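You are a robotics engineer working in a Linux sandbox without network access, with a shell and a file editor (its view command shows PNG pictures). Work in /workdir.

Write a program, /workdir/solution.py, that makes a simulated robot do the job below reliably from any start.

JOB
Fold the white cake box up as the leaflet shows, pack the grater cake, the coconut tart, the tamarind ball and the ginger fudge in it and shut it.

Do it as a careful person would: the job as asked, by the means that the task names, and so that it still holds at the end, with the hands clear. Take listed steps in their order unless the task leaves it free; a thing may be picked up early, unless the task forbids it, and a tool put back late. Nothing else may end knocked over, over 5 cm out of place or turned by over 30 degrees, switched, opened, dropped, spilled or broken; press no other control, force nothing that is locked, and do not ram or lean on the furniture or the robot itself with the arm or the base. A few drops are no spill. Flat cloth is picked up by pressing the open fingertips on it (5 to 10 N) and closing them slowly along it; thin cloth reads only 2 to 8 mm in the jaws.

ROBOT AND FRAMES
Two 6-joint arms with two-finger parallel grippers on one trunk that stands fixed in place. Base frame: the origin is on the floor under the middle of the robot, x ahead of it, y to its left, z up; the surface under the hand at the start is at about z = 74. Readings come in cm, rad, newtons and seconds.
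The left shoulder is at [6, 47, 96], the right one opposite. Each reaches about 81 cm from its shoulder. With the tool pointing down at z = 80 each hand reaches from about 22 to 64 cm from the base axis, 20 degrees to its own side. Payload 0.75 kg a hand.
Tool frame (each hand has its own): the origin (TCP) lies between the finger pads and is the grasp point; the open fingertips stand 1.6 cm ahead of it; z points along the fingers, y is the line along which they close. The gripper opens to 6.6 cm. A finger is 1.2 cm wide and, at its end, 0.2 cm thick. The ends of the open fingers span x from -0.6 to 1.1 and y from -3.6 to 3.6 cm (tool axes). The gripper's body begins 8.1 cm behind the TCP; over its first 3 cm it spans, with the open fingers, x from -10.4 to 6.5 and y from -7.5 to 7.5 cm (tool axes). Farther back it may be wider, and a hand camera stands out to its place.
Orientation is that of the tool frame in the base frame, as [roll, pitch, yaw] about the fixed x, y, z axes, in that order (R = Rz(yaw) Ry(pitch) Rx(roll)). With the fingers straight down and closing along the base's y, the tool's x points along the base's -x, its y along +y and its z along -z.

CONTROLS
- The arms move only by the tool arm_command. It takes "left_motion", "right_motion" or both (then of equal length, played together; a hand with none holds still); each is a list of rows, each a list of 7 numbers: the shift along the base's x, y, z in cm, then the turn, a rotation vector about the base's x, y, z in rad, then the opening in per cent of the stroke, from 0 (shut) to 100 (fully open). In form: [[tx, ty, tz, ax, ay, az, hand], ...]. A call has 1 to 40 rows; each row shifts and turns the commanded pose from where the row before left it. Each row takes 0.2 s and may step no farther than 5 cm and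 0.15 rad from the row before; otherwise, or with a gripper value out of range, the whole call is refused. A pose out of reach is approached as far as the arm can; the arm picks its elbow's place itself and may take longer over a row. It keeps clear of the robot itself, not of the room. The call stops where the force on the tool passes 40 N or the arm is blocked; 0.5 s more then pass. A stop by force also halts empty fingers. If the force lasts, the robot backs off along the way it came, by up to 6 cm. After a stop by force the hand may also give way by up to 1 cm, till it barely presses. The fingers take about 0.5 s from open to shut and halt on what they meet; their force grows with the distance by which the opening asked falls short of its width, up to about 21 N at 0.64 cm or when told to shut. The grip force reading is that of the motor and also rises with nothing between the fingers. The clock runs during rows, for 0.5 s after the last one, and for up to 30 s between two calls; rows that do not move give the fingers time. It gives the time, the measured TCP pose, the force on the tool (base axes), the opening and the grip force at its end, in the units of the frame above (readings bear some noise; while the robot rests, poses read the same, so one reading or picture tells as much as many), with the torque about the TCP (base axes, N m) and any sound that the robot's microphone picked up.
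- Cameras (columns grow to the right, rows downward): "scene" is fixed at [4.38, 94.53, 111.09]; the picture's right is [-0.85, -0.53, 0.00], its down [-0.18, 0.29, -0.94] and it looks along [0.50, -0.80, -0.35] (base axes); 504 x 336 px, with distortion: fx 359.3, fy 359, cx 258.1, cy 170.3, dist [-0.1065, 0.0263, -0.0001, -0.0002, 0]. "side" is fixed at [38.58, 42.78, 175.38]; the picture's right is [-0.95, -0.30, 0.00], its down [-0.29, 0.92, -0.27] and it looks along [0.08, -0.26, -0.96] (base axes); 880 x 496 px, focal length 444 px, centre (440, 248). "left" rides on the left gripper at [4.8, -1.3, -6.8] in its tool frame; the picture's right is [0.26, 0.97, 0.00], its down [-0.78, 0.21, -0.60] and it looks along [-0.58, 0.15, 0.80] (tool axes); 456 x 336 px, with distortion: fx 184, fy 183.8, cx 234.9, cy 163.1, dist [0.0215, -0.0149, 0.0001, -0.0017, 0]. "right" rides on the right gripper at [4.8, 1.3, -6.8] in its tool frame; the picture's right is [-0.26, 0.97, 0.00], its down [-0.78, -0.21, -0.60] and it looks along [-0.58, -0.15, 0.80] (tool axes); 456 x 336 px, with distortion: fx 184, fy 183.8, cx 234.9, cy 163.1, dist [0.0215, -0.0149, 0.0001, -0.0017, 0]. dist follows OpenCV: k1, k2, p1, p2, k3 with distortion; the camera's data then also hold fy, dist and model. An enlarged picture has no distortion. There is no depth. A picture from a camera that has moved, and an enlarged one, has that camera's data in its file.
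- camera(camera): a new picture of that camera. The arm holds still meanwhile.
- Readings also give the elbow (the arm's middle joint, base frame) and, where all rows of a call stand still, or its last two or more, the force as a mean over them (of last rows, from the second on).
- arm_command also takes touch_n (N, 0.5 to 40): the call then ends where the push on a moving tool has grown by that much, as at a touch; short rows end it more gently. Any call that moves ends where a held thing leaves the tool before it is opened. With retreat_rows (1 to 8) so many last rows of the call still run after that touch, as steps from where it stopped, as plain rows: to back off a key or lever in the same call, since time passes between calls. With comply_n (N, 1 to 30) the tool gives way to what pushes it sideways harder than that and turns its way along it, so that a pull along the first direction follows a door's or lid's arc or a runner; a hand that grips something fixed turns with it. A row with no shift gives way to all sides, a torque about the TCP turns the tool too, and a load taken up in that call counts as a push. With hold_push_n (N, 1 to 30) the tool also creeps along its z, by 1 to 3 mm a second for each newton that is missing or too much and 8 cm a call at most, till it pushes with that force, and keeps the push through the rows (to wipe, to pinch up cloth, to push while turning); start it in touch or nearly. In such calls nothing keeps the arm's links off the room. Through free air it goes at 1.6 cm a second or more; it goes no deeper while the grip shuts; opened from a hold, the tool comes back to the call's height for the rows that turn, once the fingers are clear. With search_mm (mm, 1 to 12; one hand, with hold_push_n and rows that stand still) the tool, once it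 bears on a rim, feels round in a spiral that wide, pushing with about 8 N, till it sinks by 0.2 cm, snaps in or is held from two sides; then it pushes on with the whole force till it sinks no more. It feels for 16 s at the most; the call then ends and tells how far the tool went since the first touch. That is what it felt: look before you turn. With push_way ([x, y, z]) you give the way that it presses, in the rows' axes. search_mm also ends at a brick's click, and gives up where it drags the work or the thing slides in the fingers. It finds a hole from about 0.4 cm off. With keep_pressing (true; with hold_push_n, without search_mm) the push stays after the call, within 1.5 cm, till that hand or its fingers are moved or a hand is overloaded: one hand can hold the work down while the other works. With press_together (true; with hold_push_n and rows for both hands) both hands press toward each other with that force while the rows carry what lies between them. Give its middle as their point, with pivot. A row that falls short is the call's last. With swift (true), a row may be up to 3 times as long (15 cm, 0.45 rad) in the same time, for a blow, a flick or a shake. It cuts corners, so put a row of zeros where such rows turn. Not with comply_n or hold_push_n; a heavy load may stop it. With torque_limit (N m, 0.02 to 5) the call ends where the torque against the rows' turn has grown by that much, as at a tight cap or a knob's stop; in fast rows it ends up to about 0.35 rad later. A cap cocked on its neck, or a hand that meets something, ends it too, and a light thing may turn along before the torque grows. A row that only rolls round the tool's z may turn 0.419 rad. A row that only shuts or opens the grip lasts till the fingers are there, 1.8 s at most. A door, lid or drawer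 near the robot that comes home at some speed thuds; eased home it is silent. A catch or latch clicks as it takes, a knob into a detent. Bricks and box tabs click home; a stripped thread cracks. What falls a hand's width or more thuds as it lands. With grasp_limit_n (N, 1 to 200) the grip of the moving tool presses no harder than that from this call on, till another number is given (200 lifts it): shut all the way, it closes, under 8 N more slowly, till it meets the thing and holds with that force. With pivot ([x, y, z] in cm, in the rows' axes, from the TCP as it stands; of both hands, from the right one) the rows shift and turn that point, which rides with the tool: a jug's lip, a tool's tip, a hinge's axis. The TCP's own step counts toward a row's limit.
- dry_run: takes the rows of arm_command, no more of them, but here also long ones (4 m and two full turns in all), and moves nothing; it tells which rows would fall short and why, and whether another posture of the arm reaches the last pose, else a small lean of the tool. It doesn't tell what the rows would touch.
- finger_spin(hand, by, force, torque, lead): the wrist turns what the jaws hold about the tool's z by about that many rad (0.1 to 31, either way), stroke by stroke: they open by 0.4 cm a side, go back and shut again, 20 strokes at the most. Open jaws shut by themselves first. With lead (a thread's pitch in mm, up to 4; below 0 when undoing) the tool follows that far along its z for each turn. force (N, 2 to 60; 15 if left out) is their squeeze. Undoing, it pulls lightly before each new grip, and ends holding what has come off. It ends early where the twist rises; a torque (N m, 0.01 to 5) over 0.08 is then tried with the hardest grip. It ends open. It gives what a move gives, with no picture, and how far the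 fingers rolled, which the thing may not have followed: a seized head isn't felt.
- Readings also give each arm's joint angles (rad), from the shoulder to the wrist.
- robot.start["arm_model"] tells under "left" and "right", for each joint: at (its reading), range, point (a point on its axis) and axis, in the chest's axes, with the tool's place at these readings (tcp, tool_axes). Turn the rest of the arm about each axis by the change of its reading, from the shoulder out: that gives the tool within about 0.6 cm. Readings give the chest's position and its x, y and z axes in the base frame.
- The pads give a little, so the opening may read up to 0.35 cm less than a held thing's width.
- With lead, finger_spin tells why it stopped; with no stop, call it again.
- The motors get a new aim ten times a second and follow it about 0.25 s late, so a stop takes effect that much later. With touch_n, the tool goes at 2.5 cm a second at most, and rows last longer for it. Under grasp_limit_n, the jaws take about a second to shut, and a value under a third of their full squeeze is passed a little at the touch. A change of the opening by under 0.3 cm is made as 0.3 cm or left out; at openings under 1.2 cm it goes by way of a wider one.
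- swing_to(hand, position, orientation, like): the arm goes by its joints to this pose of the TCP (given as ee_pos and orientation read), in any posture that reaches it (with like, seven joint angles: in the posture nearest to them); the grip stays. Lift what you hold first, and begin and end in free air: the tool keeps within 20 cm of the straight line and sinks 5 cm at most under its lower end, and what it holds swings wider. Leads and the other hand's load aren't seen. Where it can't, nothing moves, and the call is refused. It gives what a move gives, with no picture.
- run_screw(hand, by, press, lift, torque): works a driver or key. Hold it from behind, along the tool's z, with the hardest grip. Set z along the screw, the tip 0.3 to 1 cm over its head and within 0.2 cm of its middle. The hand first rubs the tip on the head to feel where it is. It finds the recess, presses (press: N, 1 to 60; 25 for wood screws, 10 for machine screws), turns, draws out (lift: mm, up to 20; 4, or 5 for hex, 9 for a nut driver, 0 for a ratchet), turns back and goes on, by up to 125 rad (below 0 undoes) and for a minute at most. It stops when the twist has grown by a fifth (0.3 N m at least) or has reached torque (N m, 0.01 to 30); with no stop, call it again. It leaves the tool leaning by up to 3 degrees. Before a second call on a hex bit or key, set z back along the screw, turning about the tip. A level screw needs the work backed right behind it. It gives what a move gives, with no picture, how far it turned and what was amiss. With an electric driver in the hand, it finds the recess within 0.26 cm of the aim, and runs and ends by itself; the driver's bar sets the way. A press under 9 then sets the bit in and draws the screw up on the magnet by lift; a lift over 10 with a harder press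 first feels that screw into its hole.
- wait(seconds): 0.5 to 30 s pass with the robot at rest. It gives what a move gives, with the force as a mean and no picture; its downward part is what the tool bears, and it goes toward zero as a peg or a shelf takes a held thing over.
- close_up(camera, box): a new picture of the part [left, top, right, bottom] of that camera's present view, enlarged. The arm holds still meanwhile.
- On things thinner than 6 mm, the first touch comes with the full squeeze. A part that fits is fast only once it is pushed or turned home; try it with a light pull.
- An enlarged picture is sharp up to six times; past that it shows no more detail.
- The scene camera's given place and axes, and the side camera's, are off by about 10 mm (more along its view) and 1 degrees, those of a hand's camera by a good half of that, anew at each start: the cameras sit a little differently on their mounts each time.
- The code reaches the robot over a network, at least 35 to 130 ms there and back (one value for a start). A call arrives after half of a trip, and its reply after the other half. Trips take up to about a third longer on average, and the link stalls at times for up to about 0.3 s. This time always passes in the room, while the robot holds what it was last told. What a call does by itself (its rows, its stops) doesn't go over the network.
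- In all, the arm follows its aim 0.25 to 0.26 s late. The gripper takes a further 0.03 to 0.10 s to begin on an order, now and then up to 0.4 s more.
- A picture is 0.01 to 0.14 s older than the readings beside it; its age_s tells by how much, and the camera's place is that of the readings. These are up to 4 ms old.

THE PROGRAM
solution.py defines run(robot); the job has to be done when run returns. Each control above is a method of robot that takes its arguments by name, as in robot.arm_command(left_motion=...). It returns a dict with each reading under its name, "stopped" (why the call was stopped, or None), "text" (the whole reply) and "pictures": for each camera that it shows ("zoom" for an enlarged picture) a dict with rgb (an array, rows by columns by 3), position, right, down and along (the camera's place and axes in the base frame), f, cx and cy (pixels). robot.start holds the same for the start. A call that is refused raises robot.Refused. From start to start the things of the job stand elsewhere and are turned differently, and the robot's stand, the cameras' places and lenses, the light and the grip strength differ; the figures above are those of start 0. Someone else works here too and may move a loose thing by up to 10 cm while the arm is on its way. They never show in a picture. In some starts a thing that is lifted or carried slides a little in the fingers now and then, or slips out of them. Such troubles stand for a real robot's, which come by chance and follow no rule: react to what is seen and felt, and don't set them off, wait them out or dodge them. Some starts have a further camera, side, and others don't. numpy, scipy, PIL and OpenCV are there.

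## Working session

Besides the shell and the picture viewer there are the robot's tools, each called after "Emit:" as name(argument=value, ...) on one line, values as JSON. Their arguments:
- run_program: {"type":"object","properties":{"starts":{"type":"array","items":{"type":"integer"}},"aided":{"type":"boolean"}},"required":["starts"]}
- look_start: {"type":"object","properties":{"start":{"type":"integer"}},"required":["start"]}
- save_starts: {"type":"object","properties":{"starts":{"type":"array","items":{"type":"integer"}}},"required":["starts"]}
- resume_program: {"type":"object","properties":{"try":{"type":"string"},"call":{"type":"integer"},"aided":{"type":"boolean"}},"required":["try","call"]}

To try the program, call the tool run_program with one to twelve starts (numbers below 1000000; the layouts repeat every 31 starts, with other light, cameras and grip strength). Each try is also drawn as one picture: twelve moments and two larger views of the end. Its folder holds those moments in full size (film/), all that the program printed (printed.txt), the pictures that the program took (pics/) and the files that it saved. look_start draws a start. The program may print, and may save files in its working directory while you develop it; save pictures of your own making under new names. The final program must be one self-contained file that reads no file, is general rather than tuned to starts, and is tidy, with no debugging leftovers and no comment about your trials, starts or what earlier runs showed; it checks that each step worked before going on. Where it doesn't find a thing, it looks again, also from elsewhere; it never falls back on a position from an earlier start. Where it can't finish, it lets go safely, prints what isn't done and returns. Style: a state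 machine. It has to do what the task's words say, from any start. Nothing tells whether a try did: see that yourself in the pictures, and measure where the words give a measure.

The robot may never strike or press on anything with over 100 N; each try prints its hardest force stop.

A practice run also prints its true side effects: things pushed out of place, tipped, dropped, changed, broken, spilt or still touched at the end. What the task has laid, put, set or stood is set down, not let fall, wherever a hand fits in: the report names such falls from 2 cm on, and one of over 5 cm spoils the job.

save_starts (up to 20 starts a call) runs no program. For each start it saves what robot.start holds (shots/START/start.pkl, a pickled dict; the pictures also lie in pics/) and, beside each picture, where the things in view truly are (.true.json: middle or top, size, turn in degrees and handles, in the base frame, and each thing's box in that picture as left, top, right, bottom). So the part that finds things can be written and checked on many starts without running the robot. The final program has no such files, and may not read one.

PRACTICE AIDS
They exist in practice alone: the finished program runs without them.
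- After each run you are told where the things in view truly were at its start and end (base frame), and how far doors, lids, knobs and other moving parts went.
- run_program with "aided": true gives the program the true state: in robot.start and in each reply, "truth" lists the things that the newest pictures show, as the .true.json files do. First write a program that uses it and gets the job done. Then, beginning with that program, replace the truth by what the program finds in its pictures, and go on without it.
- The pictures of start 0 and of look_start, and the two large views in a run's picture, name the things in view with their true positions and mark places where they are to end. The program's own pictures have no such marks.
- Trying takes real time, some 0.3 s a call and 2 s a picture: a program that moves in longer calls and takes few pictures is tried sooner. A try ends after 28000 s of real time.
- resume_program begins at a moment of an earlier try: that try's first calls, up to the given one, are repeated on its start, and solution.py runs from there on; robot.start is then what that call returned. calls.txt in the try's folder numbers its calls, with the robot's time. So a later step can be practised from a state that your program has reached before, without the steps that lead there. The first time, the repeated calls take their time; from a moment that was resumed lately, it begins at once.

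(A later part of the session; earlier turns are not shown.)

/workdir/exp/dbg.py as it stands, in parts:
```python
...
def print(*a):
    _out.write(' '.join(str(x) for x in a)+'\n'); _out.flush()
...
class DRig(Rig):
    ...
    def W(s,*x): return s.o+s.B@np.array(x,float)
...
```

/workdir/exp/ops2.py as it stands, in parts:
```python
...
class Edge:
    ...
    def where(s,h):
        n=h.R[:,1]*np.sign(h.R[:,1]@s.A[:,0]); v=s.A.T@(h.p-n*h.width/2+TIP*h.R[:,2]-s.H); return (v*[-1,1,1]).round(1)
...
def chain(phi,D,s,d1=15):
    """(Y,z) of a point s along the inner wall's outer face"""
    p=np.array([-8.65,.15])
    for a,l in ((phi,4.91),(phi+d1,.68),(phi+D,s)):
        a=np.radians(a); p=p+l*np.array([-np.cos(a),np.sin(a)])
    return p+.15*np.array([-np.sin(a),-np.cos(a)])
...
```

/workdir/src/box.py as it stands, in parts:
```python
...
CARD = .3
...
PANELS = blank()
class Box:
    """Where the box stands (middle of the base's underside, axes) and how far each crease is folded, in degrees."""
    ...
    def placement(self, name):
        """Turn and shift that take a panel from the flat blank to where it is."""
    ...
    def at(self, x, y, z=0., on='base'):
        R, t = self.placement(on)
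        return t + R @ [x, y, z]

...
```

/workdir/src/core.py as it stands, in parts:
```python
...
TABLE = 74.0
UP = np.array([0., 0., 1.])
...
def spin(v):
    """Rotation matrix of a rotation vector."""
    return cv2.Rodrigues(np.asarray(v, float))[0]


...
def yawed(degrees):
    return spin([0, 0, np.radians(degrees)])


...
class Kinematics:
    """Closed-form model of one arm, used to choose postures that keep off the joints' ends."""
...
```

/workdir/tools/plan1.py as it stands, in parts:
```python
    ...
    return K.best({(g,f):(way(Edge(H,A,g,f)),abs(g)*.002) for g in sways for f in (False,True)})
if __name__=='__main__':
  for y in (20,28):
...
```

View /workdir/view/a.png

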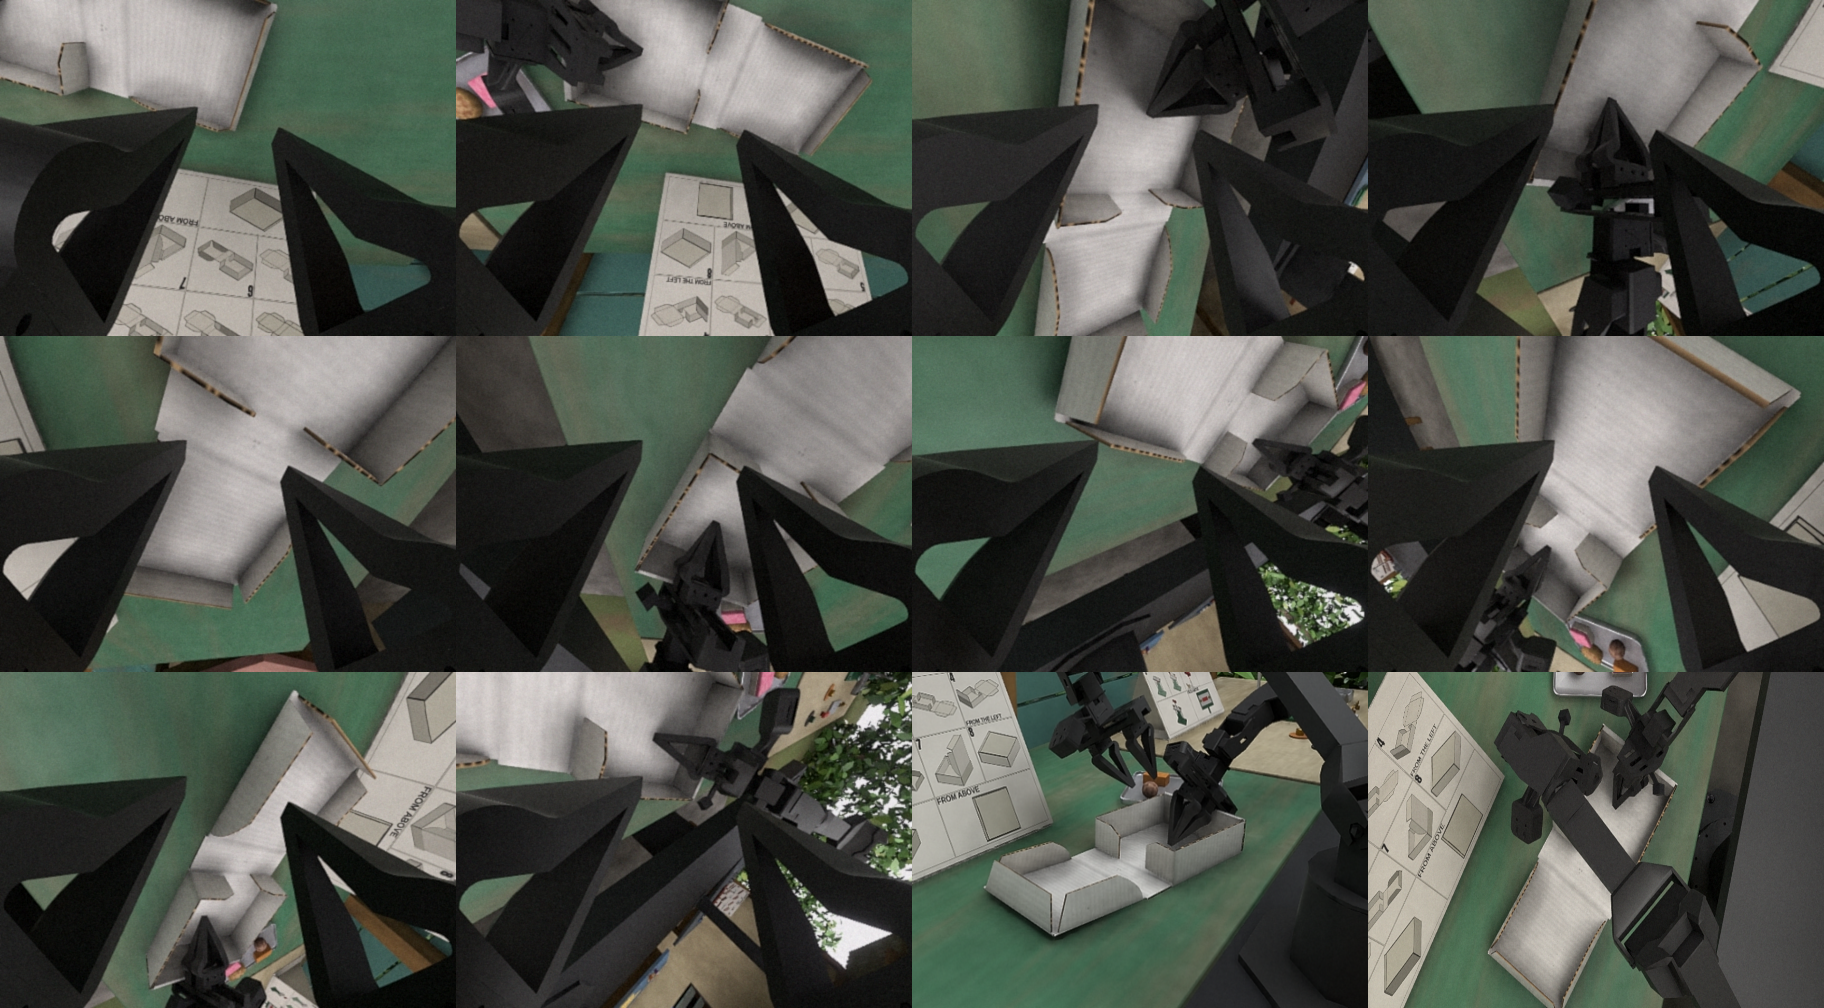

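```bash
cd /workdir; python3 - <<'E'
import pickle,numpy as np,cv2,json,sys
exec(open('src/core.py').read()); exec(open('src/box.py').read())
np.set_printoptions(precision=2,suppress=True,linewidth=200)
def proj(c,P):
    q=np.asarray(P,float)-c['position']; z=q@c['along']; x=q@c['right']/z; y=q@c['down']/z
    return np.stack([c['f']*x+c['cx'],c.get('fy',c['f'])*y+c['cy']],-1)
Z=set();S=set()
for s in range(0,40):
    T={t['name']:t for t in json.load(open(f'shots/{s}/pics/000_side.true.json'))['things']}
    b=T['white cake box']; Z.add(b['centre'][2])
    d=lambda n:round(float(np.linalg.norm(np.array(T[n]['centre'])-b['centre'])),1) if n in T else None
    S.add((d('white cake box lid flap'),d('white cake box left side')))
    if s%3: continue
    st=pickle.load(open(f'shots/{s}/start.pkl','rb')); B=Box([*b['centre'][:2],74],yawed(b['yaw'])); o=[]
    for cam in('scene','side','left'):
        c=st['pictures'][cam]; im=c['rgb'].astype(float); H,W=im.shape[:2]
        def pick(pts):
            u=proj(c,[B.at(x,y) for x,y in pts]).round().astype(int); u=u[(u[:,0]>=0)&(u[:,0]<W)&(u[:,1]>=0)&(u[:,1]<H)]; return im[u[:,1],u[:,0]]
        a=pick([(x,y) for x in range(-4,5) for y in range(-10,25)]); t=pick([(x,y) for x in (-19,-18,-17,17,18,19) for y in range(-10,25)])
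        t=t[t[:,1]>t[:,0]*1.05]
        o.append('%s %s dark %d'%(np.percentile(a,75,axis=0).astype(int),np.median(t,0).astype(int) if len(t) else '',np.median(im[-60:,:60].max(2)) if cam=='left' else 0))
    print(s,*o)
print(Z,S); print([ (k,v) for k,v in T.items() if 'box' not in k])
E
```

```text
0 [192 192 190] [ 73 102  80] dark 0 [203 198 190] [ 78 106  81] dark 0 [192 187 185] [73 95 74] dark 25
3 [250 228 208] [ 96 122  88] dark 0 [203 186 169] [ 80 100  71] dark 0 [215 197 178] [ 85 111  79] dark 27
6 [229 230 228] [ 83 123  97] dark 0 [212 218 222] [ 78 117  95] dark 0 [202 219 228] [ 71 111  93] dark 25
9 [219 226 229] [ 93 120  99] dark 0 [255 254 254] [ 87 129 104] dark 0 [231 231 235] [ 93 121 101] dark 34
12 [244 244 234] [113 132 101] dark 0 [238 234 220] [146 176 134] dark 0 [217 224 230] [105 132 111] dark 28
15 [234 229 221] [ 92 124  95] dark 0 [230 228 224] [100 130 103] dark 0 [227 224 221] [108 129 102] dark 24
18 [238 231 220] [ 80 111  83] dark 0 [234 231 224] [101 132 103] dark 0 [221 220 215] [ 95 123  94] dark 17
21 [244 234 221] [ 91 123  91] dark 0 [222 217 204] [ 86 112  85] dark 0 [216 210 198] [ 80 105  77] dark 20
24 [236 233 226] [ 84 122  93] dark 0 [230 232 228] [ 87 124  97] dark 0 [218 218 213] [ 80 116  91] dark 33
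27 [214 217 217] [ 81 110  88] dark 0 [243 243 240] [111 131 106] dark 0 [209 207 200] [71 93 74] dark 24
30 [212 217 213] [ 73 102  79] dark 0 [225 215 202] [ 85 109  82] dark 0 [208 203 194] [ 81 100  76] dark 29
33 [251 235 218] [ 89 112  82] dark 0 [243 232 215] [ 96 119  88] dark 0 [239 231 212] [ 96 124  90] dark 30
36 [216 205 192] [ 81 106  78] dark 0 [248 232 211] [107 131  96] dark 0 [255 249 229] [112 139 103] dark 29
39 [200 195 187] [ 96 120  89] dark 0 [204 198 190] [105 123  94] dark 0 [233 226 221] [115 137 106] dark 27
{74.1} {(31.9, None), (None, 10.6), (None, 10.5), (None, 10.7)}
[('grater cake', {'name': 'grater cake', 'centre': [48.4, 2.6, 75.5], 'size': [4.2, 4.2, 2.2], 'yaw': -153.0, 'tilt': 0, 'foot_top_z': [74.4, 76.6], 'box': [518, 270, 541, 293]}), ('coconut tart', {'name': 'coconut tart', 'centre': [41.1, -0.5, 75.4], 'size': [5.1, 5.1, 2.1], 'yaw': -157.0, 'tilt': 0, 'foot_top_z': [74.4, 76.5], 'box': [506, 302, 529, 324]}), ('tamarind ball', {'name': 'tamarind ball', 'centre': [51.7, -5.1, 75.7], 'size': [3.3, 3.3, 2.6], 'yaw': -157.0, 'tilt': 0, 'foot_top_z': [74.4, 77.0], 'box': [556, 289, 571, 303]}), ('ginger fudge', {'name': 'ginger fudge', 'centre': [44.3, -8.2, 75.4], 'size': [5.0, 3.0, 2.0], 'yaw': -77.0, 'tilt': 0, 'foot_top_z': [74.4, 76.4], 'box': [538, 316, 564, 339]}), ('cooling tray', {'name': 'cooling tray', 'centre': [46.4, -2.8, 74.6], 'size': [18.0, 19.0, 1.2], 'yaw': -157.0, 'tilt': 0, 'foot_top_z': [74.0, 75.2], 'box': [489, 255, 590, 347]})]
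```

```bash
cd /workdir; cat > src/sight.py <<'E'


# ---------------------------------------------------------------- sight

NAMES = list(PANELS)


def sides_of(outline):
    """Corners, side vectors and outward normals of a convex outline."""
    a = np.array(outline, float)
    d = np.roll(a, -1, 0) - a
    n = np.c_[d[:, 1], -d[:, 0]] / np.linalg.norm(d, axis=1)[:, None]
    return a, d, n * np.sign(((a - a.mean(0)) * n).sum(1))[:, None]


class Outline:
    """Points along the panels' borders, each with its panel and the panel joined to it there (-1 at a cut edge)."""

    def __init__(self, step=.9):
        self.lines = np.zeros((len(NAMES), 8, 3))
        self.lines[..., 2] = -9
        points, normals, panels = [], [], []
        for k, name in enumerate(NAMES):
            a, d, n = sides_of(PANELS[name][3])
            self.lines[k, :len(a)] = np.c_[n, -(a * n).sum(1)]
            for corner, side, normal in zip(a, d, n):
                count = int(np.linalg.norm(side) / step)
                points += [corner + side * (i + .5) / count for i in range(count)]
                normals += [normal] * count
                panels += [k] * count
        self.points, self.normals, self.panel = np.array(points), np.array(normals), np.array(panels)
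        beyond = np.c_[self.points + .08 * self.normals, np.ones(len(points))]
        inside = np.einsum('pij,nj->npi', self.lines, beyond).max(2) < 0
        parent = np.array([NAMES.index(PANELS[n][0] or n) for n in NAMES])
        inside &= (parent == self.panel[:, None]) | (np.arange(len(NAMES)) == parent[self.panel][:, None])
        self.joined = np.where(inside.any(1), inside.argmax(1), -1)

    def seen(self, box, eye):
        """The edges that show from a point: places, directions out of their face, panels, and if a cut rim shows."""
        R, t = map(np.array, zip(*(box.placement(name) for name in NAMES)))
        local = np.einsum('pji,pj->pi', R, eye - t)
        upper, k = local[:, 2] > CARD / 2, self.panel
        flat = np.c_[self.points, CARD * upper[k]]
        points = np.einsum('nij,nj->ni', R[k], flat) + t[k]
        ray = local[k] - flat
        cut = self.joined < 0
        keep = (cut | (upper[self.joined] != upper[k])) & (np.abs(ray[:, 2]) > .1 * np.linalg.norm(ray, axis=1))
        there = np.einsum('pji,npj->npi', R, points[:, None] - t)
        part = (CARD / 2 - there[..., 2]) / (local[:, 2] - there[..., 2] + 1e-9)
        hit = there + part[..., None] * (local - there)
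        hit[..., 2] = 1
        hidden = (np.einsum('pij,npj->npi', self.lines, hit).max(2) < .05) & (part > 0) & (part < 1)
        others = np.arange(len(NAMES))
        keep &= ~(hidden & (others != k[:, None]) & (others != self.joined[:, None])).any(1)
        out = np.einsum('nij,nj->ni', R[k][..., :2], self.normals)
        along = np.cross(R[k][..., 2], out)
        rim = cut & ((ray[:, :2] * self.normals).sum(1) > 0)
        return points[keep], out[keep], along[keep], k[keep], rim[keep]


OUTLINE = Outline()


class View:
    """A picture without distortion, its maps of light, greenness and card, and its camera."""

    def __init__(self, name, picture):
        self.name, rgb = name, np.asarray(picture['rgb'], np.uint8)
        self.f, self.centre = np.array([picture['f'], picture.get('fy', picture['f'])]), np.array([picture['cx'], picture['cy']])
        self.given = np.array([picture[k] for k in ('right', 'down', 'along')]).T, np.array(picture['position'], float)
        self.axes, self.eye = self.given
        if 'dist' in picture:
            K = np.r_[np.c_[np.diag(self.f), self.centre], [[0, 0, 1]]]
            rgb = cv2.undistort(rgb, K, np.array(picture['dist'], float))
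        rgb = cv2.GaussianBlur(rgb.astype(np.float32), (0, 0), .7) + 4
        least = rgb.min(2)
        white = np.median(rgb[(least >= np.percentile(least, 94)) & (least <= np.percentile(least, 98))], axis=0)
        self.colour = np.log(rgb / white)
        light, green = self.colour.mean(2), self.colour[..., 1] - self.colour[..., 0]
        dark = cv2.morphologyEx(np.uint8(self.colour.max(2) < -1.15), cv2.MORPH_OPEN, np.ones((4, 4)))
        self.known = 1 - cv2.dilate(dark, np.ones((5, 5))).astype(np.float32)
        self.card = np.clip((.2 - green) / .1, 0, 1) * np.clip((light + 1.4) / .4, 0, 1)
        self.maps = np.dstack([light, green, self.card, self.known]).astype(np.float32)

    def project(self, points):
        local = (points - self.eye) @ self.axes
        return local[..., :2] / np.maximum(local[..., 2:], .1) * self.f + self.centre

    def on_plane(self, pixels, z):
        rays = np.c_[(np.atleast_2d(pixels) - self.centre) / self.f, np.ones(np.size(pixels) // 2)] @ self.axes.T
        return self.eye + rays * ((z - self.eye[2]) / rays[:, 2:])

    def sample(self, maps, pixels):
        return cv2.remap(maps, pixels.astype(np.float32), None, cv2.INTER_LINEAR)

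    def edges(self, box, reach):
        """For each visible edge point: its panel, how a twist moves it across, and how like an edge each pixel there is."""
        points, out, along, panel, rim = OUTLINE.seen(box, self.eye)
        pixels, depth = self.project(points), (points - self.eye) @ self.axes[:, 2]
        keep = (depth > 3) & (pixels > 2).all(1) & (pixels < np.array(self.known.shape[::-1]) - 3).all(1)
        points, out, along, panel, rim, pixels, depth = (x[keep] for x in (points, out, along, panel, rim, pixels, depth))
        if not len(points):
            return None
        tangent = self.project(points + .02 * along) - pixels
        tangent /= np.linalg.norm(tangent, axis=1)[:, None] + 1e-9
        normal = tangent[:, ::-1] * [1, -1]
        normal *= np.sign(((self.project(points + .02 * out) - pixels) * normal).sum(1))[:, None]
        pull = np.c_[normal * self.f, -(normal * (pixels - self.centre)).sum(1)] / depth[:, None] @ self.axes.T
        line = pixels[:, None] + np.arange(-reach - 2, reach + 3)[:, None] * normal[:, None]
        light, green, card, known = np.mean([self.sample(self.maps, line + s * tangent[:, None]) for s in (-2, 0, 2)], 0).T
        fall, rise = light[1:-3] - light[3:-1], np.maximum(green[3:-1] - green[1:-3], 0)
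        step = np.hypot(np.where(rim, np.maximum(fall, 0), fall), 2 * rise)
        known = np.minimum(known[:-4], known[4:]) > .9
        like = step ** 2 / (step ** 2 + .15 ** 2) * np.where(fall + rise > 0, 1, .6) * card[:-4] * known
        return dict(panel=panel, wrench=np.c_[pull, np.cross(points - PIVOT, pull)], step=step.T, like=like.T, known=known.T,
                    card=card[:-4].T, scale=np.linalg.norm(pull, axis=1), pixels=pixels, normal=normal)


PIVOT = np.array([40., 15., TABLE])


def twists(axes, point, slide=False):
    """Rows (shift at the pivot, turn) for turning about, or sliding along, the columns of axes."""
    axes = np.asarray(axes, float).T
    return np.c_[axes, 0 * axes] if slide else np.c_[np.cross(axes, PIVOT - point), axes]
E
cat > tools/v0.py <<'E'
import pickle,numpy as np,cv2,json,sys,time
for f in ('core','box','sight'): exec(open(f'/workdir/src/{f}.py').read())
from scipy.ndimage import gaussian_filter1d
np.set_printoptions(precision=2,suppress=True,linewidth=200)
def peaks(e):
    s=e['step']; top=np.zeros(s.shape,bool); top[:,1:-1]=(s[:,1:-1]>=s[:,:-2])&(s[:,1:-1]>s[:,2:])
    off=np.zeros(s.shape); off[:,1:-1]=np.clip(.5*(s[:,:-2]-s[:,2:])/np.minimum(s[:,:-2]+s[:,2:]-2*s[:,1:-1],-1e-6),-.5,.5)
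    n=s.shape[1]//2
    return e['like']*top,np.arange(-n,n+1)+off
def camfit(v,box,sp=1.,sr=.07):
    P=np.diag([sp**2]*3+[sr**2]*3); x=np.zeros(6); A0,c0=v.axes.copy(),v.eye.copy()
    for reach,sigs in ((40,(14,12,10,8,6)),(20,(6,5,4,3)),(8,(2.5,2,1.5,1.2)),(4,(1.2,1,1))):
        e=v.edges(box,reach); w,t=peaks(e); J=-e['wrench']@np.r_[twists(np.eye(3),0,True),twists(np.eye(3),v.eye)].T; d=np.zeros(6)
        for s in np.repeat(sigs,2):
            u=J@d; k=w**2*np.exp(-.5*((t-u[:,None])/s)**2); tot=k.sum(1); m=(k*t).sum(1)/(tot+1e-9); W=tot/(tot+.15)/s**2*.3
            H=J.T@(J*W[:,None])+np.linalg.inv(P); d=np.linalg.solve(H,J.T@(W*m)-np.linalg.solve(P,x))
        x=x+d; v.eye=c0+x[:3]; v.axes=spin(x[3:])@A0
    kn=e['known'][:,4]; return x,np.linalg.inv(H),(tot>.15)[kn].mean(),kn.sum(),np.sqrt(np.mean((m-u)[tot>.3]**2))
def draw(v,rgb,box,k=1):
    im=cv2.resize(rgb[...,::-1],None,fx=k,fy=k,interpolation=cv2.INTER_CUBIC); e=v.edges(box,2)
    if e is None: return im
    for p,l,kn in zip(e['pixels'],e['like'][:,1:4].max(1),e['known'][:,2]):
        cv2.circle(im,tuple(int(x) for x in ((p+.5)*k-.5)*8),9,(255,128,0) if not kn else (0,255,255) if l>.35 else (0,0,255),-1,cv2.LINE_AA,3)
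    return im
def sheet(ims,cols,name='view/a.png'):
    h,w=ims[0].shape[:2]; ims=[cv2.resize(i,(w,h)) for i in ims]; ims+=[ims[0]*0]*(-len(ims)%cols)
    cv2.imwrite('/workdir/'+name,np.vstack([np.hstack(ims[i:i+cols]) for i in range(0,len(ims),cols)]))
if __name__=='__main__':
    for run in ('111_start0','111_start6'):
        C=pickle.load(open(f'/workdir/runs/{run}/cal.pkl','rb')); T=C['T']; a,b=np.array(T['inner wall']['centre']),np.array(T['lid flap']['centre'])
        yaw=np.degrees(np.arctan2(*(b-a)[1::-1]))-90; box=Box(C['o'],yawed(yaw)); print(yaw); ims=[]; t0=time.time()
        for d in C['D']:
            v=View(d['hand'],d['cam']); x,S,sup,n,rms=camfit(v,box); d.update(x=x,S=S,sup=sup,n=n,given=v.given)
            print(d['hand'][0],x[:3],np.degrees(x[3:]),'sd',np.sqrt(np.diag(S))[:3].max().round(2),'sup %.2f n %d rms %.2f'%(sup,n,rms)) if run[-1]=='0' and len(ims)%3==0 else 0
            ims.append(draw(v,d['cam']['rgb'],box)); del d['cam']
        print(time.time()-t0,np.sort([d['sup'] for d in C['D']])); del C['start']; pickle.dump(C,open(f'/workdir/view/{run}.pkl','wb'))
    sheet(ims[::4],4)
E
python3 tools/v0.py
```

```text
16.642706084283503
l [ 0.73  0.38 -0.09] [-0.54  1.81  1.33] sd 0.23 sup 0.95 n 153 rms 0.38
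l [-0.33 -0.21 -0.39] [-2.77  0.9   2.36] sd 0.28 sup 1.00 n 103 rms 0.38
l [ 0.53  0.97 -0.11] [-0.35  2.49  1.83] sd 0.36 sup 0.92 n 101 rms 0.36
l [0.44 0.99 0.11] [-1.22  2.61  2.09] sd 0.23 sup 1.00 n 101 rms 0.26
l [0.43 0.79 0.07] [-1.35  1.68  1.52] sd 0.51 sup 1.00 n 80 rms 0.33
l [-0.45  1.09 -0.37] [-2.62  2.54  2.41] sd 0.32 sup 1.00 n 66 rms 0.37
l [ 0.5   1.04 -0.28] [-1.3   2.5   1.66] sd 0.27 sup 0.99 n 123 rms 0.48
l [ 0.67  0.47 -0.01] [-1.28  0.99  1.75] sd 0.31 sup 0.99 n 116 rms 0.42
l [0.16 0.94 0.18] [-1.1   2.4   1.95] sd 0.53 sup 1.00 n 62 rms 0.24
r [-0.1   0.01 -0.39] [-0.88  0.88  2.13] sd 0.73 sup 1.00 n 34 rms 0.57
r [ 1.28 -0.85 -0.6 ] [-2.23  0.55 -0.73] sd 0.19 sup 0.98 n 122 rms 0.34
r [ 0.45 -0.27 -0.22] [-1.42  2.73  1.38] sd 0.44 sup 0.97 n 33 rms 0.84
r [ 0.44 -0.27 -0.38] [-0.96  2.34  1.3 ] sd 0.42 sup 1.00 n 49 rms 0.71
r [ 0.77 -0.37 -0.83] [-1.2   1.89  1.31] sd 0.19 sup 0.94 n 143 rms 0.33
r [ 0.34 -0.21 -0.46] [-2.27  0.89 -0.65] sd 0.45 sup 0.98 n 96 rms 0.33
r [ 0.3  -0.01 -0.24] [0.76 1.08 1.61] sd 0.16 sup 0.90 n 127 rms 0.27
2.3314433097839355 [0.9  0.9  0.92 0.93 0.94 0.94 0.95 0.95 0.95 0.95 0.95 0.95 0.95 0.96 0.96 0.97 0.97 0.97 0.98 0.98 0.98 0.98 0.99 0.99 0.99 0.99 0.99 0.99 0.99 0.99 0.99 0.99 1.   1.   1.   1.   1.   1.   1.
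 1.   1.   1.   1.   1.   1.   1.   1.   1.  ]
16.156279754322668
2.4536917209625244 [0.72 0.75 0.75 0.81 0.82 0.83 0.83 0.84 0.85 0.85 0.85 0.85 0.86 0.86 0.87 0.87 0.87 0.87 0.87 0.88 0.88 0.88 0.88 0.89 0.9  0.9  0.9  0.91 0.91 0.91 0.91 0.92 0.92 0.93 0.94 0.95 0.96 0.96 0.97
 0.98 0.98 0.98 1.   1.   1.   1.    nan  nan]/workdir/tools/v0.py:18: RuntimeWarning: Mean of empty slice.
  kn=e['known'][:,4]; return x,np.linalg.inv(H),(tot>.15)[kn].mean(),kn.sum(),np.sqrt(np.mean((m-u)[tot>.3]**2))
numpy/_core/_methods.py:144: RuntimeWarning: invalid value encountered in scalar divide
  ret = ret.dtype.type(ret / rcount)
numpy/_core/fromnumeric.py:3860: RuntimeWarning: Mean of empty slice.
  return _methods._mean(a, axis=axis, dtype=dtype,
```

View /workdir/view/a.png

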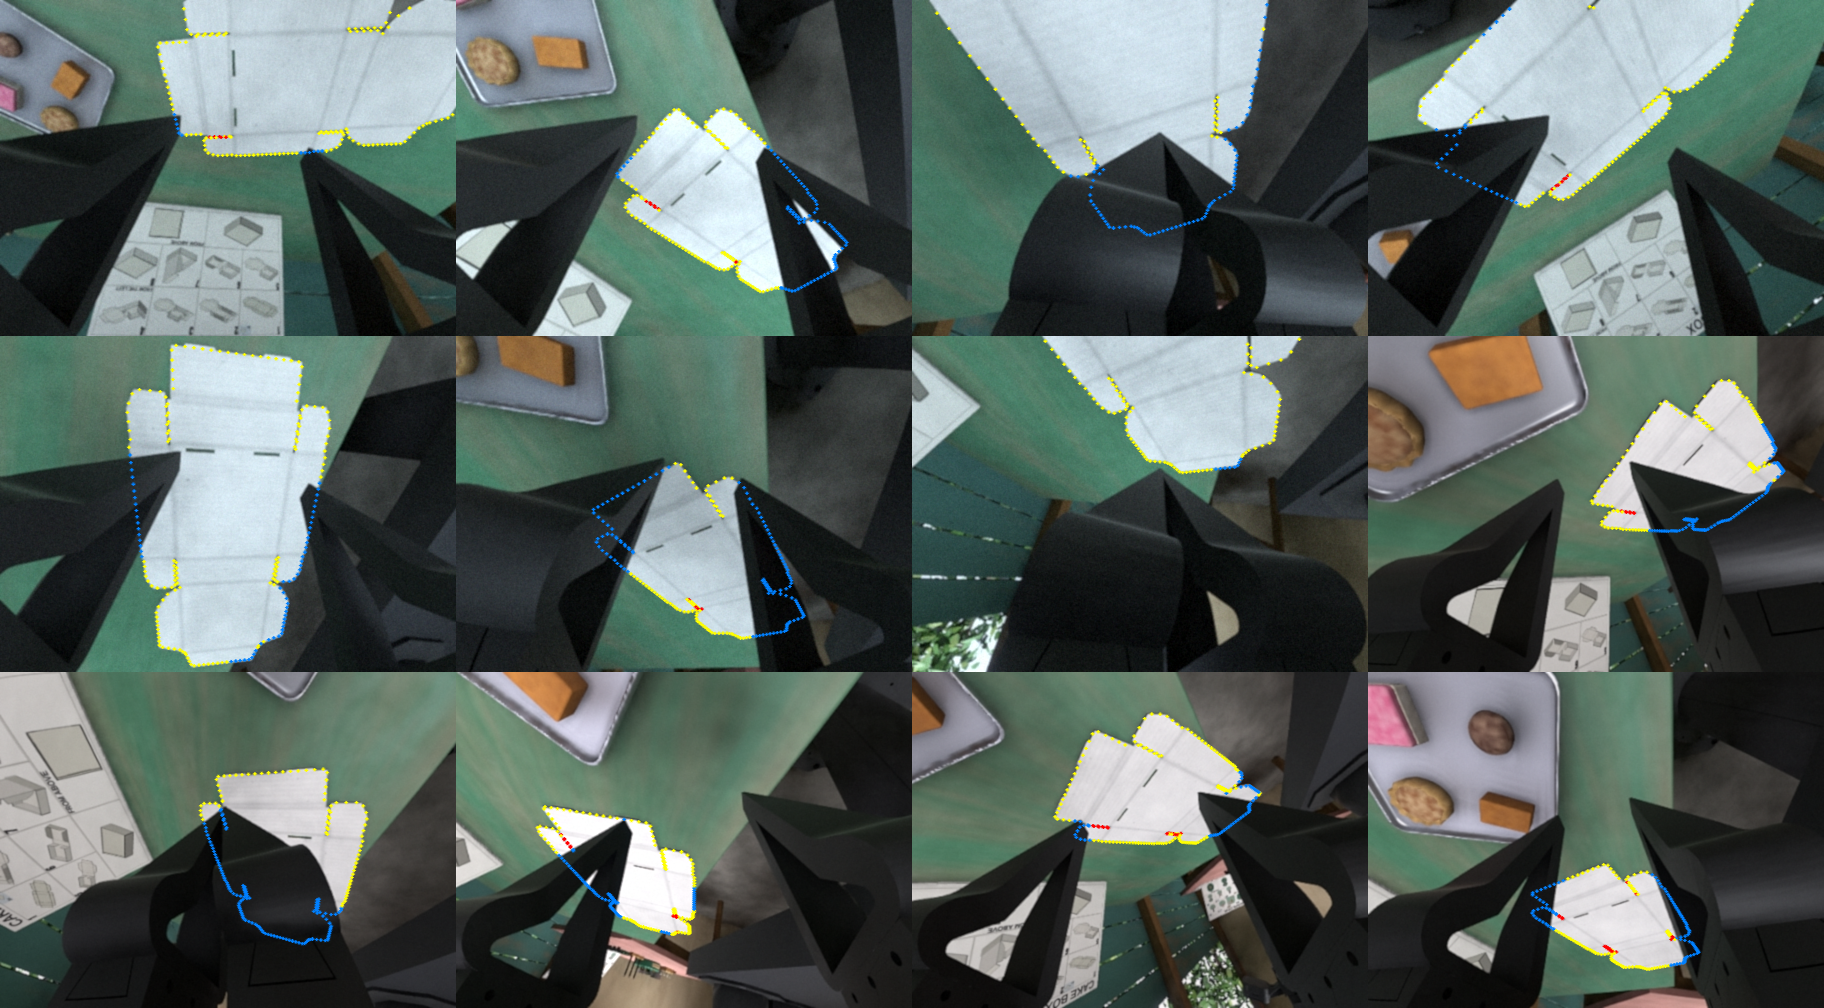

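```bash
cd /workdir; cat > tools/arm.py <<'E'
import sys; sys.path.insert(0,'/workdir/tools')
from v0 import *
def chain(K,q):
    R,o,out=np.eye(3),np.zeros(3),[]
    for axis,point,angle in zip(K.axes,K.points,q-K.at):
        out.append((R@axis,R@point+o)); R=R@spin(axis*angle); o=out[-1][1]-R@point
    return out
def fit(run,hand,feat,show=False):
    C=pickle.load(open(f'/workdir/view/{run}.pkl','rb')); K=Kinematics(C['model'][hand],np.array(C['chest'])); A=[];b=[];meta=[]
    for d in C['D']:
        if d['hand']!=hand or not d['n']>30: continue
        ax,c=d['given']; ch=chain(K,d['q']); J=np.array([np.r_[np.cross(a,c-p),a] for a,p in ch]).T
        M=np.zeros((6,6)); M[:3,:3]=M[3:,3:]=ax
        com=d['p']+d['R']@[0,0,-11]; tau=np.array([a@np.cross(com-p,-UP) for a,p in ch]); tw=np.array([a@np.cross(ch[4][1]-p,-UP) for a,p in ch])
        F=feat(tau,tw,d); row=np.c_[M,J,J@F]
        S=d['S']/4+np.diag([.03**2]*3+[.001**2]*3); L=np.linalg.inv(np.linalg.cholesky(S)); A.append(L@row); b.append(L@d['x']); meta.append((row,d,J,tau))
    A,b=np.vstack(A),np.concatenate(b); n=A.shape[1]; pr=np.r_[[.5]*3,[.01]*3,[.05]*6,[.05]*(n-12)]
    H=A.T@A+np.diag(pr**-2.); x=np.linalg.solve(H,A.T@b); sd=np.sqrt(np.diag(np.linalg.inv(H))); res=np.array([m[1]['x']-m[0]@x for m in meta])
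    tip=np.array([r[:3]+np.cross(r[3:],m[1]['p']-m[1]['given'][1]) for r,m in zip(res,meta)])
    print(run,hand,'chi %.2f'%np.sqrt(np.mean((A@x-b)**2)),'tip',tip.std(0),'rot',np.degrees(res[:,3:].std(0)),'mount',x[:3],np.degrees(x[3:6]),'off',np.degrees(x[6:12]),'\n     c',np.degrees(x[12:]),'sd',np.degrees(sd[12:]))
    return x,meta,res
if __name__=='__main__':
  for name,feat in (('none',lambda t,w,d:np.zeros((6,0))),('sag',lambda t,w,d:np.diag(t/[1,50,50,10,10,1])[:,1:5]),('sag+sense',lambda t,w,d:np.c_[np.diag(t/[1,50,50,10,10,1])[:,1:5],np.diag(d['sense'])]),
     ('sag+sign',lambda t,w,d:np.c_[np.diag(t/[1,50,50,10,10,1])[:,1:5],np.diag(np.tanh(t/1.))[:,3:5]])):
    print(name)
    for run in ('111_start0','111_start6'):
        for hand in ('left','right'): fit(run,hand,feat)
E
python3 tools/arm.py
```

```text
none
111_start0 left chi 1.12 tip [0.11 0.07 0.08] rot [0.2  0.26 0.17] mount [-0.05  0.41  0.51] [-0.62  0.73  0.42] off [-1.19 -0.08  0.14  2.77  0.16 -0.28] 
     c [] sd []
111_start0 right chi 1.53 tip [0.13 0.16 0.15] rot [0.28 0.34 0.26] mount [ 0.09 -0.36  0.06] [-0.3   0.44  0.4 ] off [-0.86  1.1  -1.45  1.26  2.42 -2.34] 
     c [] sd []
111_start6 left chi 1.85 tip [0.12 0.16 0.16] rot [0.38 0.24 0.21] mount [-0.46 -0.14  0.19] [-0.04 -0.14 -0.28] off [ 1.09  0.32 -0.35 -2.75  0.46  1.11] 
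     c [] sd []
111_start6 right chi 1.19 tip [0.13 0.12 0.17] rot [0.3  0.28 0.16] mount [ 0.36  0.03 -0.86] [ 0.13  0.23 -0.04] off [ 0.78  0.35 -0.17 -0.62 -1.89 -1.55] 
     c [] sd []
sag
111_start0 left chi 0.96 tip [0.1  0.07 0.07] rot [0.18 0.28 0.17] mount [-0.07  0.35  0.58] [-0.61  0.7   0.48] off [-1.16 -0.39 -0.64  2.74  0.14 -0.18] 
     c [0.11 1.72 0.23 0.07] sd [0.12 0.37 0.09 0.11]
111_start0 right chi 1.40 tip [0.13 0.15 0.13] rot [0.31 0.32 0.25] mount [ 0.08 -0.35  0.03] [-0.32  0.45  0.38] off [-0.84  2.33 -2.85  1.19  2.4  -2.27] 
     c [-1.07  2.15 -0.23  0.01] sd [0.2  0.55 0.1  0.13]
111_start6 left chi 1.48 tip [0.13 0.14 0.13] rot [0.33 0.28 0.19] mount [-0.4  -0.14  0.25] [ 0.05 -0.29 -0.31] off [ 1.1   1.17 -1.11 -2.8   0.73  1.19] 
     c [-0.92  0.96  0.66  0.17] sd [0.11 0.25 0.08 0.09]
111_start6 right chi 1.12 tip [0.13 0.12 0.17] rot [0.33 0.29 0.16] mount [ 0.37  0.05 -0.91] [ 0.11  0.27 -0.07] off [ 0.78  0.8  -1.21 -0.67 -1.8  -1.49] 
     c [-0.31  1.51 -0.22 -0.43] sd [0.16 0.53 0.11 0.16]
sag+sense
111_start0 left chi 0.92 tip [0.1  0.07 0.07] rot [0.18 0.28 0.16] mount [-0.07  0.35  0.57] [-0.62  0.67  0.51] off [-1.18 -0.34 -0.42  2.75  0.16 -0.16] 
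     c [ 0.08  1.28  0.22  0.15 -0.04 -0.01 -0.03 -0.01 -0.02 -0.01] sd [0.13 0.44 0.09 0.11 0.01 0.02 0.02 0.02 0.02 0.02]
111_start0 right chi 1.37 tip [0.13 0.15 0.14] rot [0.31 0.32 0.26] mount [ 0.09 -0.35  0.02] [-0.34  0.45  0.38] off [-0.84  2.36 -3.04  1.19  2.46 -2.27] 
     c [-1.08  2.36 -0.25 -0.04 -0.02  0.02  0.03 -0.03  0.04 -0.02] sd [0.25 0.67 0.13 0.15 0.01 0.01 0.02 0.03 0.02 0.03]
111_start6 left chi 1.41 tip [0.13 0.14 0.11] rot [0.33 0.3  0.17] mount [-0.37 -0.13  0.21] [ 0.03 -0.35 -0.29] off [ 1.1   1.21 -0.81 -2.8   0.7   1.24] 
     c [-0.84  0.39  0.67  0.2  -0.05 -0.07 -0.06  0.02 -0.04  0.02] sd [0.13 0.36 0.1  0.1  0.01 0.02 0.02 0.02 0.02 0.03]
111_start6 right chi 1.07 tip [0.13 0.12 0.13] rot [0.3  0.31 0.15] mount [ 0.37  0.04 -0.92] [ 0.08  0.26 -0.07] off [ 0.8   0.72 -0.46 -0.64 -2.25 -1.54] 
     c [-0.21  0.76 -0.19 -0.2  -0.03 -0.01 -0.39 -0.07 -0.52 -0.1 ] sd [0.23 0.84 0.17 0.19 0.01 0.02 0.15 0.05 0.2  0.05]
sag+sign
111_start0 left chi 0.95 tip [0.1  0.07 0.07] rot [0.18 0.28 0.17] mount [-0.07  0.36  0.58] [-0.61  0.7   0.48] off [-1.16 -0.39 -0.67  2.74  0.12 -0.18] 
     c [ 0.11  1.78  0.31  0.24 -0.02 -0.07] sd [0.12 0.38 0.18 0.17 0.05 0.05]
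111_start0 right chi 1.39 tip [0.13 0.15 0.13] rot [0.31 0.32 0.25] mount [ 0.08 -0.35  0.03] [-0.32  0.45  0.38] off [-0.84  2.29 -2.81  1.19  2.38 -2.27] 
     c [-1.04  2.1  -0.19 -0.05 -0.02  0.04] sd [0.2  0.55 0.15 0.16 0.05 0.05]
111_start6 left chi 1.48 tip [0.12 0.14 0.13] rot [0.33 0.28 0.19] mount [-0.39 -0.14  0.25] [ 0.05 -0.29 -0.3 ] off [ 1.09  1.18 -1.13 -2.79  0.72  1.18] 
     c [-0.92  0.98  0.63 -0.05  0.    0.07] sd [0.11 0.25 0.21 0.15 0.06 0.04]
111_start6 right chi 1.12 tip [0.13 0.12 0.17] rot [0.33 0.29 0.16] mount [ 0.37  0.05 -0.91] [ 0.11  0.28 -0.08] off [ 0.78  0.83 -1.27 -0.67 -1.79 -1.47] 
     c [-0.32  1.59  0.1  -0.46 -0.1   0.  ] sd [0.17 0.55 0.26 0.22 0.07 0.06]
```

```bash
cd /workdir; python3 - <<'E'
import sys; sys.path.insert(0,'tools')
from v0 import *
ims=[]
for s in range(31):
    T={}
    for c in ('scene','side','left','right'): T.update({t['name']:t for t in json.load(open(f'shots/{s}/pics/000_{c}.true.json'))['things']})
    b=T['white cake box']; l=T.get('leaflet',{}); t=T['cooling tray']
    st=pickle.load(open(f'shots/{s}/start.pkl','rb')); v=View('side',st['pictures']['side'])
    X,Y=np.meshgrid(np.arange(95,10,-.5),np.arange(85,-45,-.5),indexing='ij'); im=v.sample(st['pictures']['side']['rgb'],v.project(np.dstack([X,Y,X*0+74])))[...,::-1].copy()
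    px=lambda x,y:(int((85-y)*2),int((95-x)*2))
    for x in (20,40,60): cv2.line(im,px(x,85),px(x,-45),(255,255,0),1)
    for y in (-20,0,20,40): cv2.line(im,px(10,y),px(95,y),(255,255,0),1)
    cv2.putText(im,str(s),(4,18),0,.6,(0,255,255),2); ims.append(im)
    print(s,b['centre'][:2],b['yaw'],'tray',t['centre'][:2],t['yaw'],'leaf',l.get('centre'),l.get('yaw'),l.get('size') if s<1 else '')
sheet(ims,7)
E
```

```text
0 [41.0, 19.8] 17.0 tray [50.2, -10.8] -73.0 leaf None None NoneTraceback (most recent call last):
  File "<stdin>", line 7, in <module>
KeyError: 'cooling tray'
```

View /workdir/view/a.png

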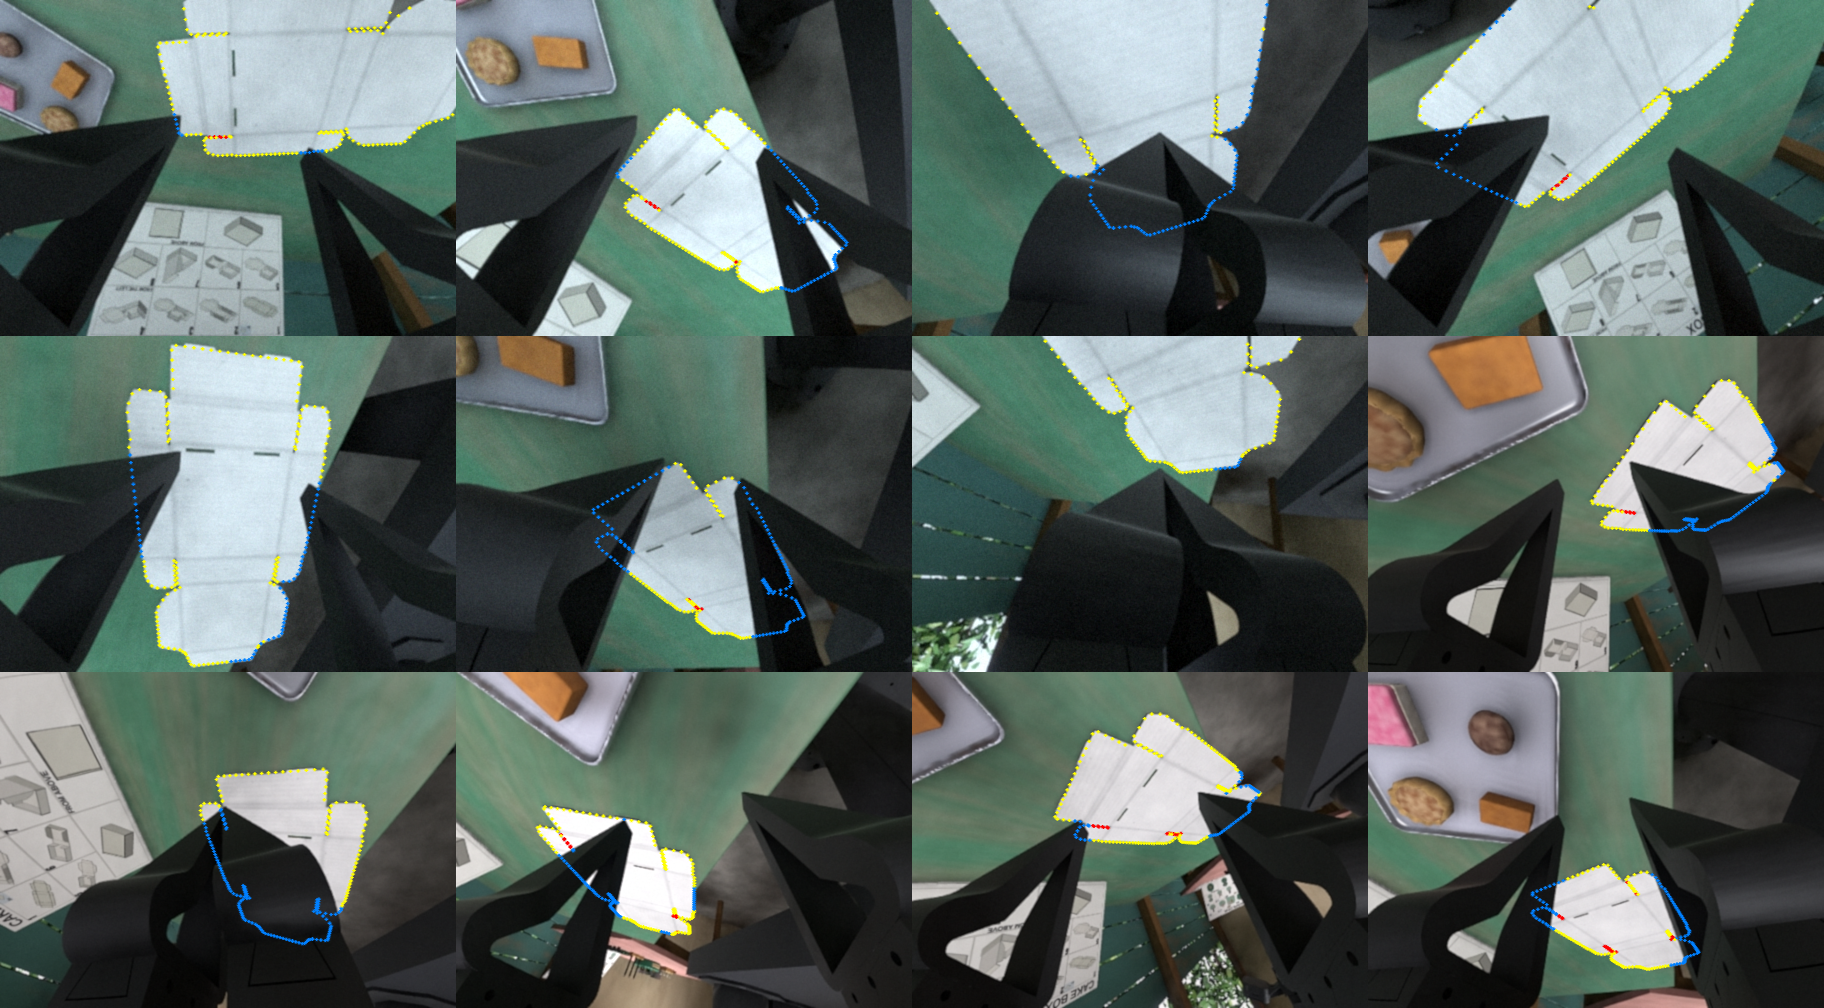

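```bash
cd /workdir; python3 - <<'E'
import sys; sys.path.insert(0,'tools')
from v0 import *
ims=[]
for s in range(31):
    T={}
    for c in ('scene','side','left','right'): T.update({t['name']:t for t in json.load(open(f'shots/{s}/pics/000_{c}.true.json'))['things']})
    b=T['white cake box']; l=T.get('leaflet',{}); t=T.get('cooling tray',{})
    st=pickle.load(open(f'shots/{s}/start.pkl','rb')); v=View('side',st['pictures']['side'])
    X,Y=np.meshgrid(np.arange(95,10,-.5),np.arange(85,-45,-.5),indexing='ij'); im=v.sample(st['pictures']['side']['rgb'],v.project(np.dstack([X,Y,X*0+74])))[...,::-1].copy()
    px=lambda x,y:(int((85-y)*2),int((95-x)*2))
    for x in (20,40,60): cv2.line(im,px(x,85),px(x,-45),(255,255,0),1)
    for y in (-20,0,20,40): cv2.line(im,px(10,y),px(95,y),(255,255,0),1)
    cv2.putText(im,str(s),(4,18),0,.6,(0,255,255),2); ims.append(im)
    print(s,b['centre'][:2],int(b['yaw']),t.get('centre',[])[:2],t.get('yaw'),l.get('centre',''),l.get('yaw',''),[k for k in T if 'box' not in k and k not in('cooling tray','leaflet','grater cake','coconut tart','tamarind ball','ginger fudge')] or '')
sheet(ims,7)
E
```

```text
0 [41.0, 19.8] 17 [50.2, -10.8] -73.0   
1 [51.3, 27.0] 15 [] None   
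2 [37.5, 20.8] -33 [] None   
3 [51.9, 30.7] -27 [50.2, -4.5] -142.0   
4 [47.5, 29.6] -20 [] None   
5 [53.5, 33.5] 160 [] None   ['cracked valve', 'new valve', 'pump piston', 'pump head plate']
6 [40.2, 28.1] 16 [48.5, -10.0] 66.0   
7 [51.6, 25.9] 1 [50.5, -6.3] -13.0   
8 [41.5, 30.6] 4 [46.4, -2.8] -157.0   
9 [46.6, 28.3] -4 [46.5, -4.2] -177.0   
10 [47.7, 29.3] 35 [43.5, -4.4] -137.0   
11 [51.6, 41.8] 10 [] None   
12 [50.3, 23.8] -4 [48.1, -7.6] -169.0   
13 [54.1, 34.4] 2 [45.5, -1.5] -52.0   
14 [55.5, 33.6] 9 [48.8, -11.5] -145.0   
15 [45.3, 21.4] -8 [] None   ['cracked valve', 'new valve']
16 [51.6, 31.9] -10 [44.9, -3.3] 148.0   
17 [39.9, 36.6] -8 [52.8, -0.5] 152.0 [69.5, 40.8, 87.3] -98.0 
18 [52.9, 35.3] -8 [50.2, -2.9] -164.0   
19 [54.5, 26.5] -25 [50.1, -7.6] 66.0   
20 [46.2, 29.8] -17 [47.6, -10.9] -142.0   
21 [47.7, 34.2] -22 [] None   
22 [51.6, 23.3] 17 [] None   ['cracked valve', 'new valve']
23 [39.2, 32.2] -6 [41.2, -2.3] -178.0   
24 [40.3, 26.7] -22 [52.4, -5.6] -49.0   
25 [36.8, 28.4] -19 [45.5, -8.1] -49.0   
26 [37.9, 23.9] -13 [51.5, -11.2] -170.0   
27 [47.6, 32.9] 6 [] None   ['cracked valve', 'new valve', 'pump piston', 'pump head plate']
28 [45.6, 29.1] -19 [47.4, -6.3] -112.0   
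29 [51.1, 35.1] -6 [48.9, -10.6] 115.0   
30 [40.9, 25.5] -13 [47.3, -10.7] 65.0   
```

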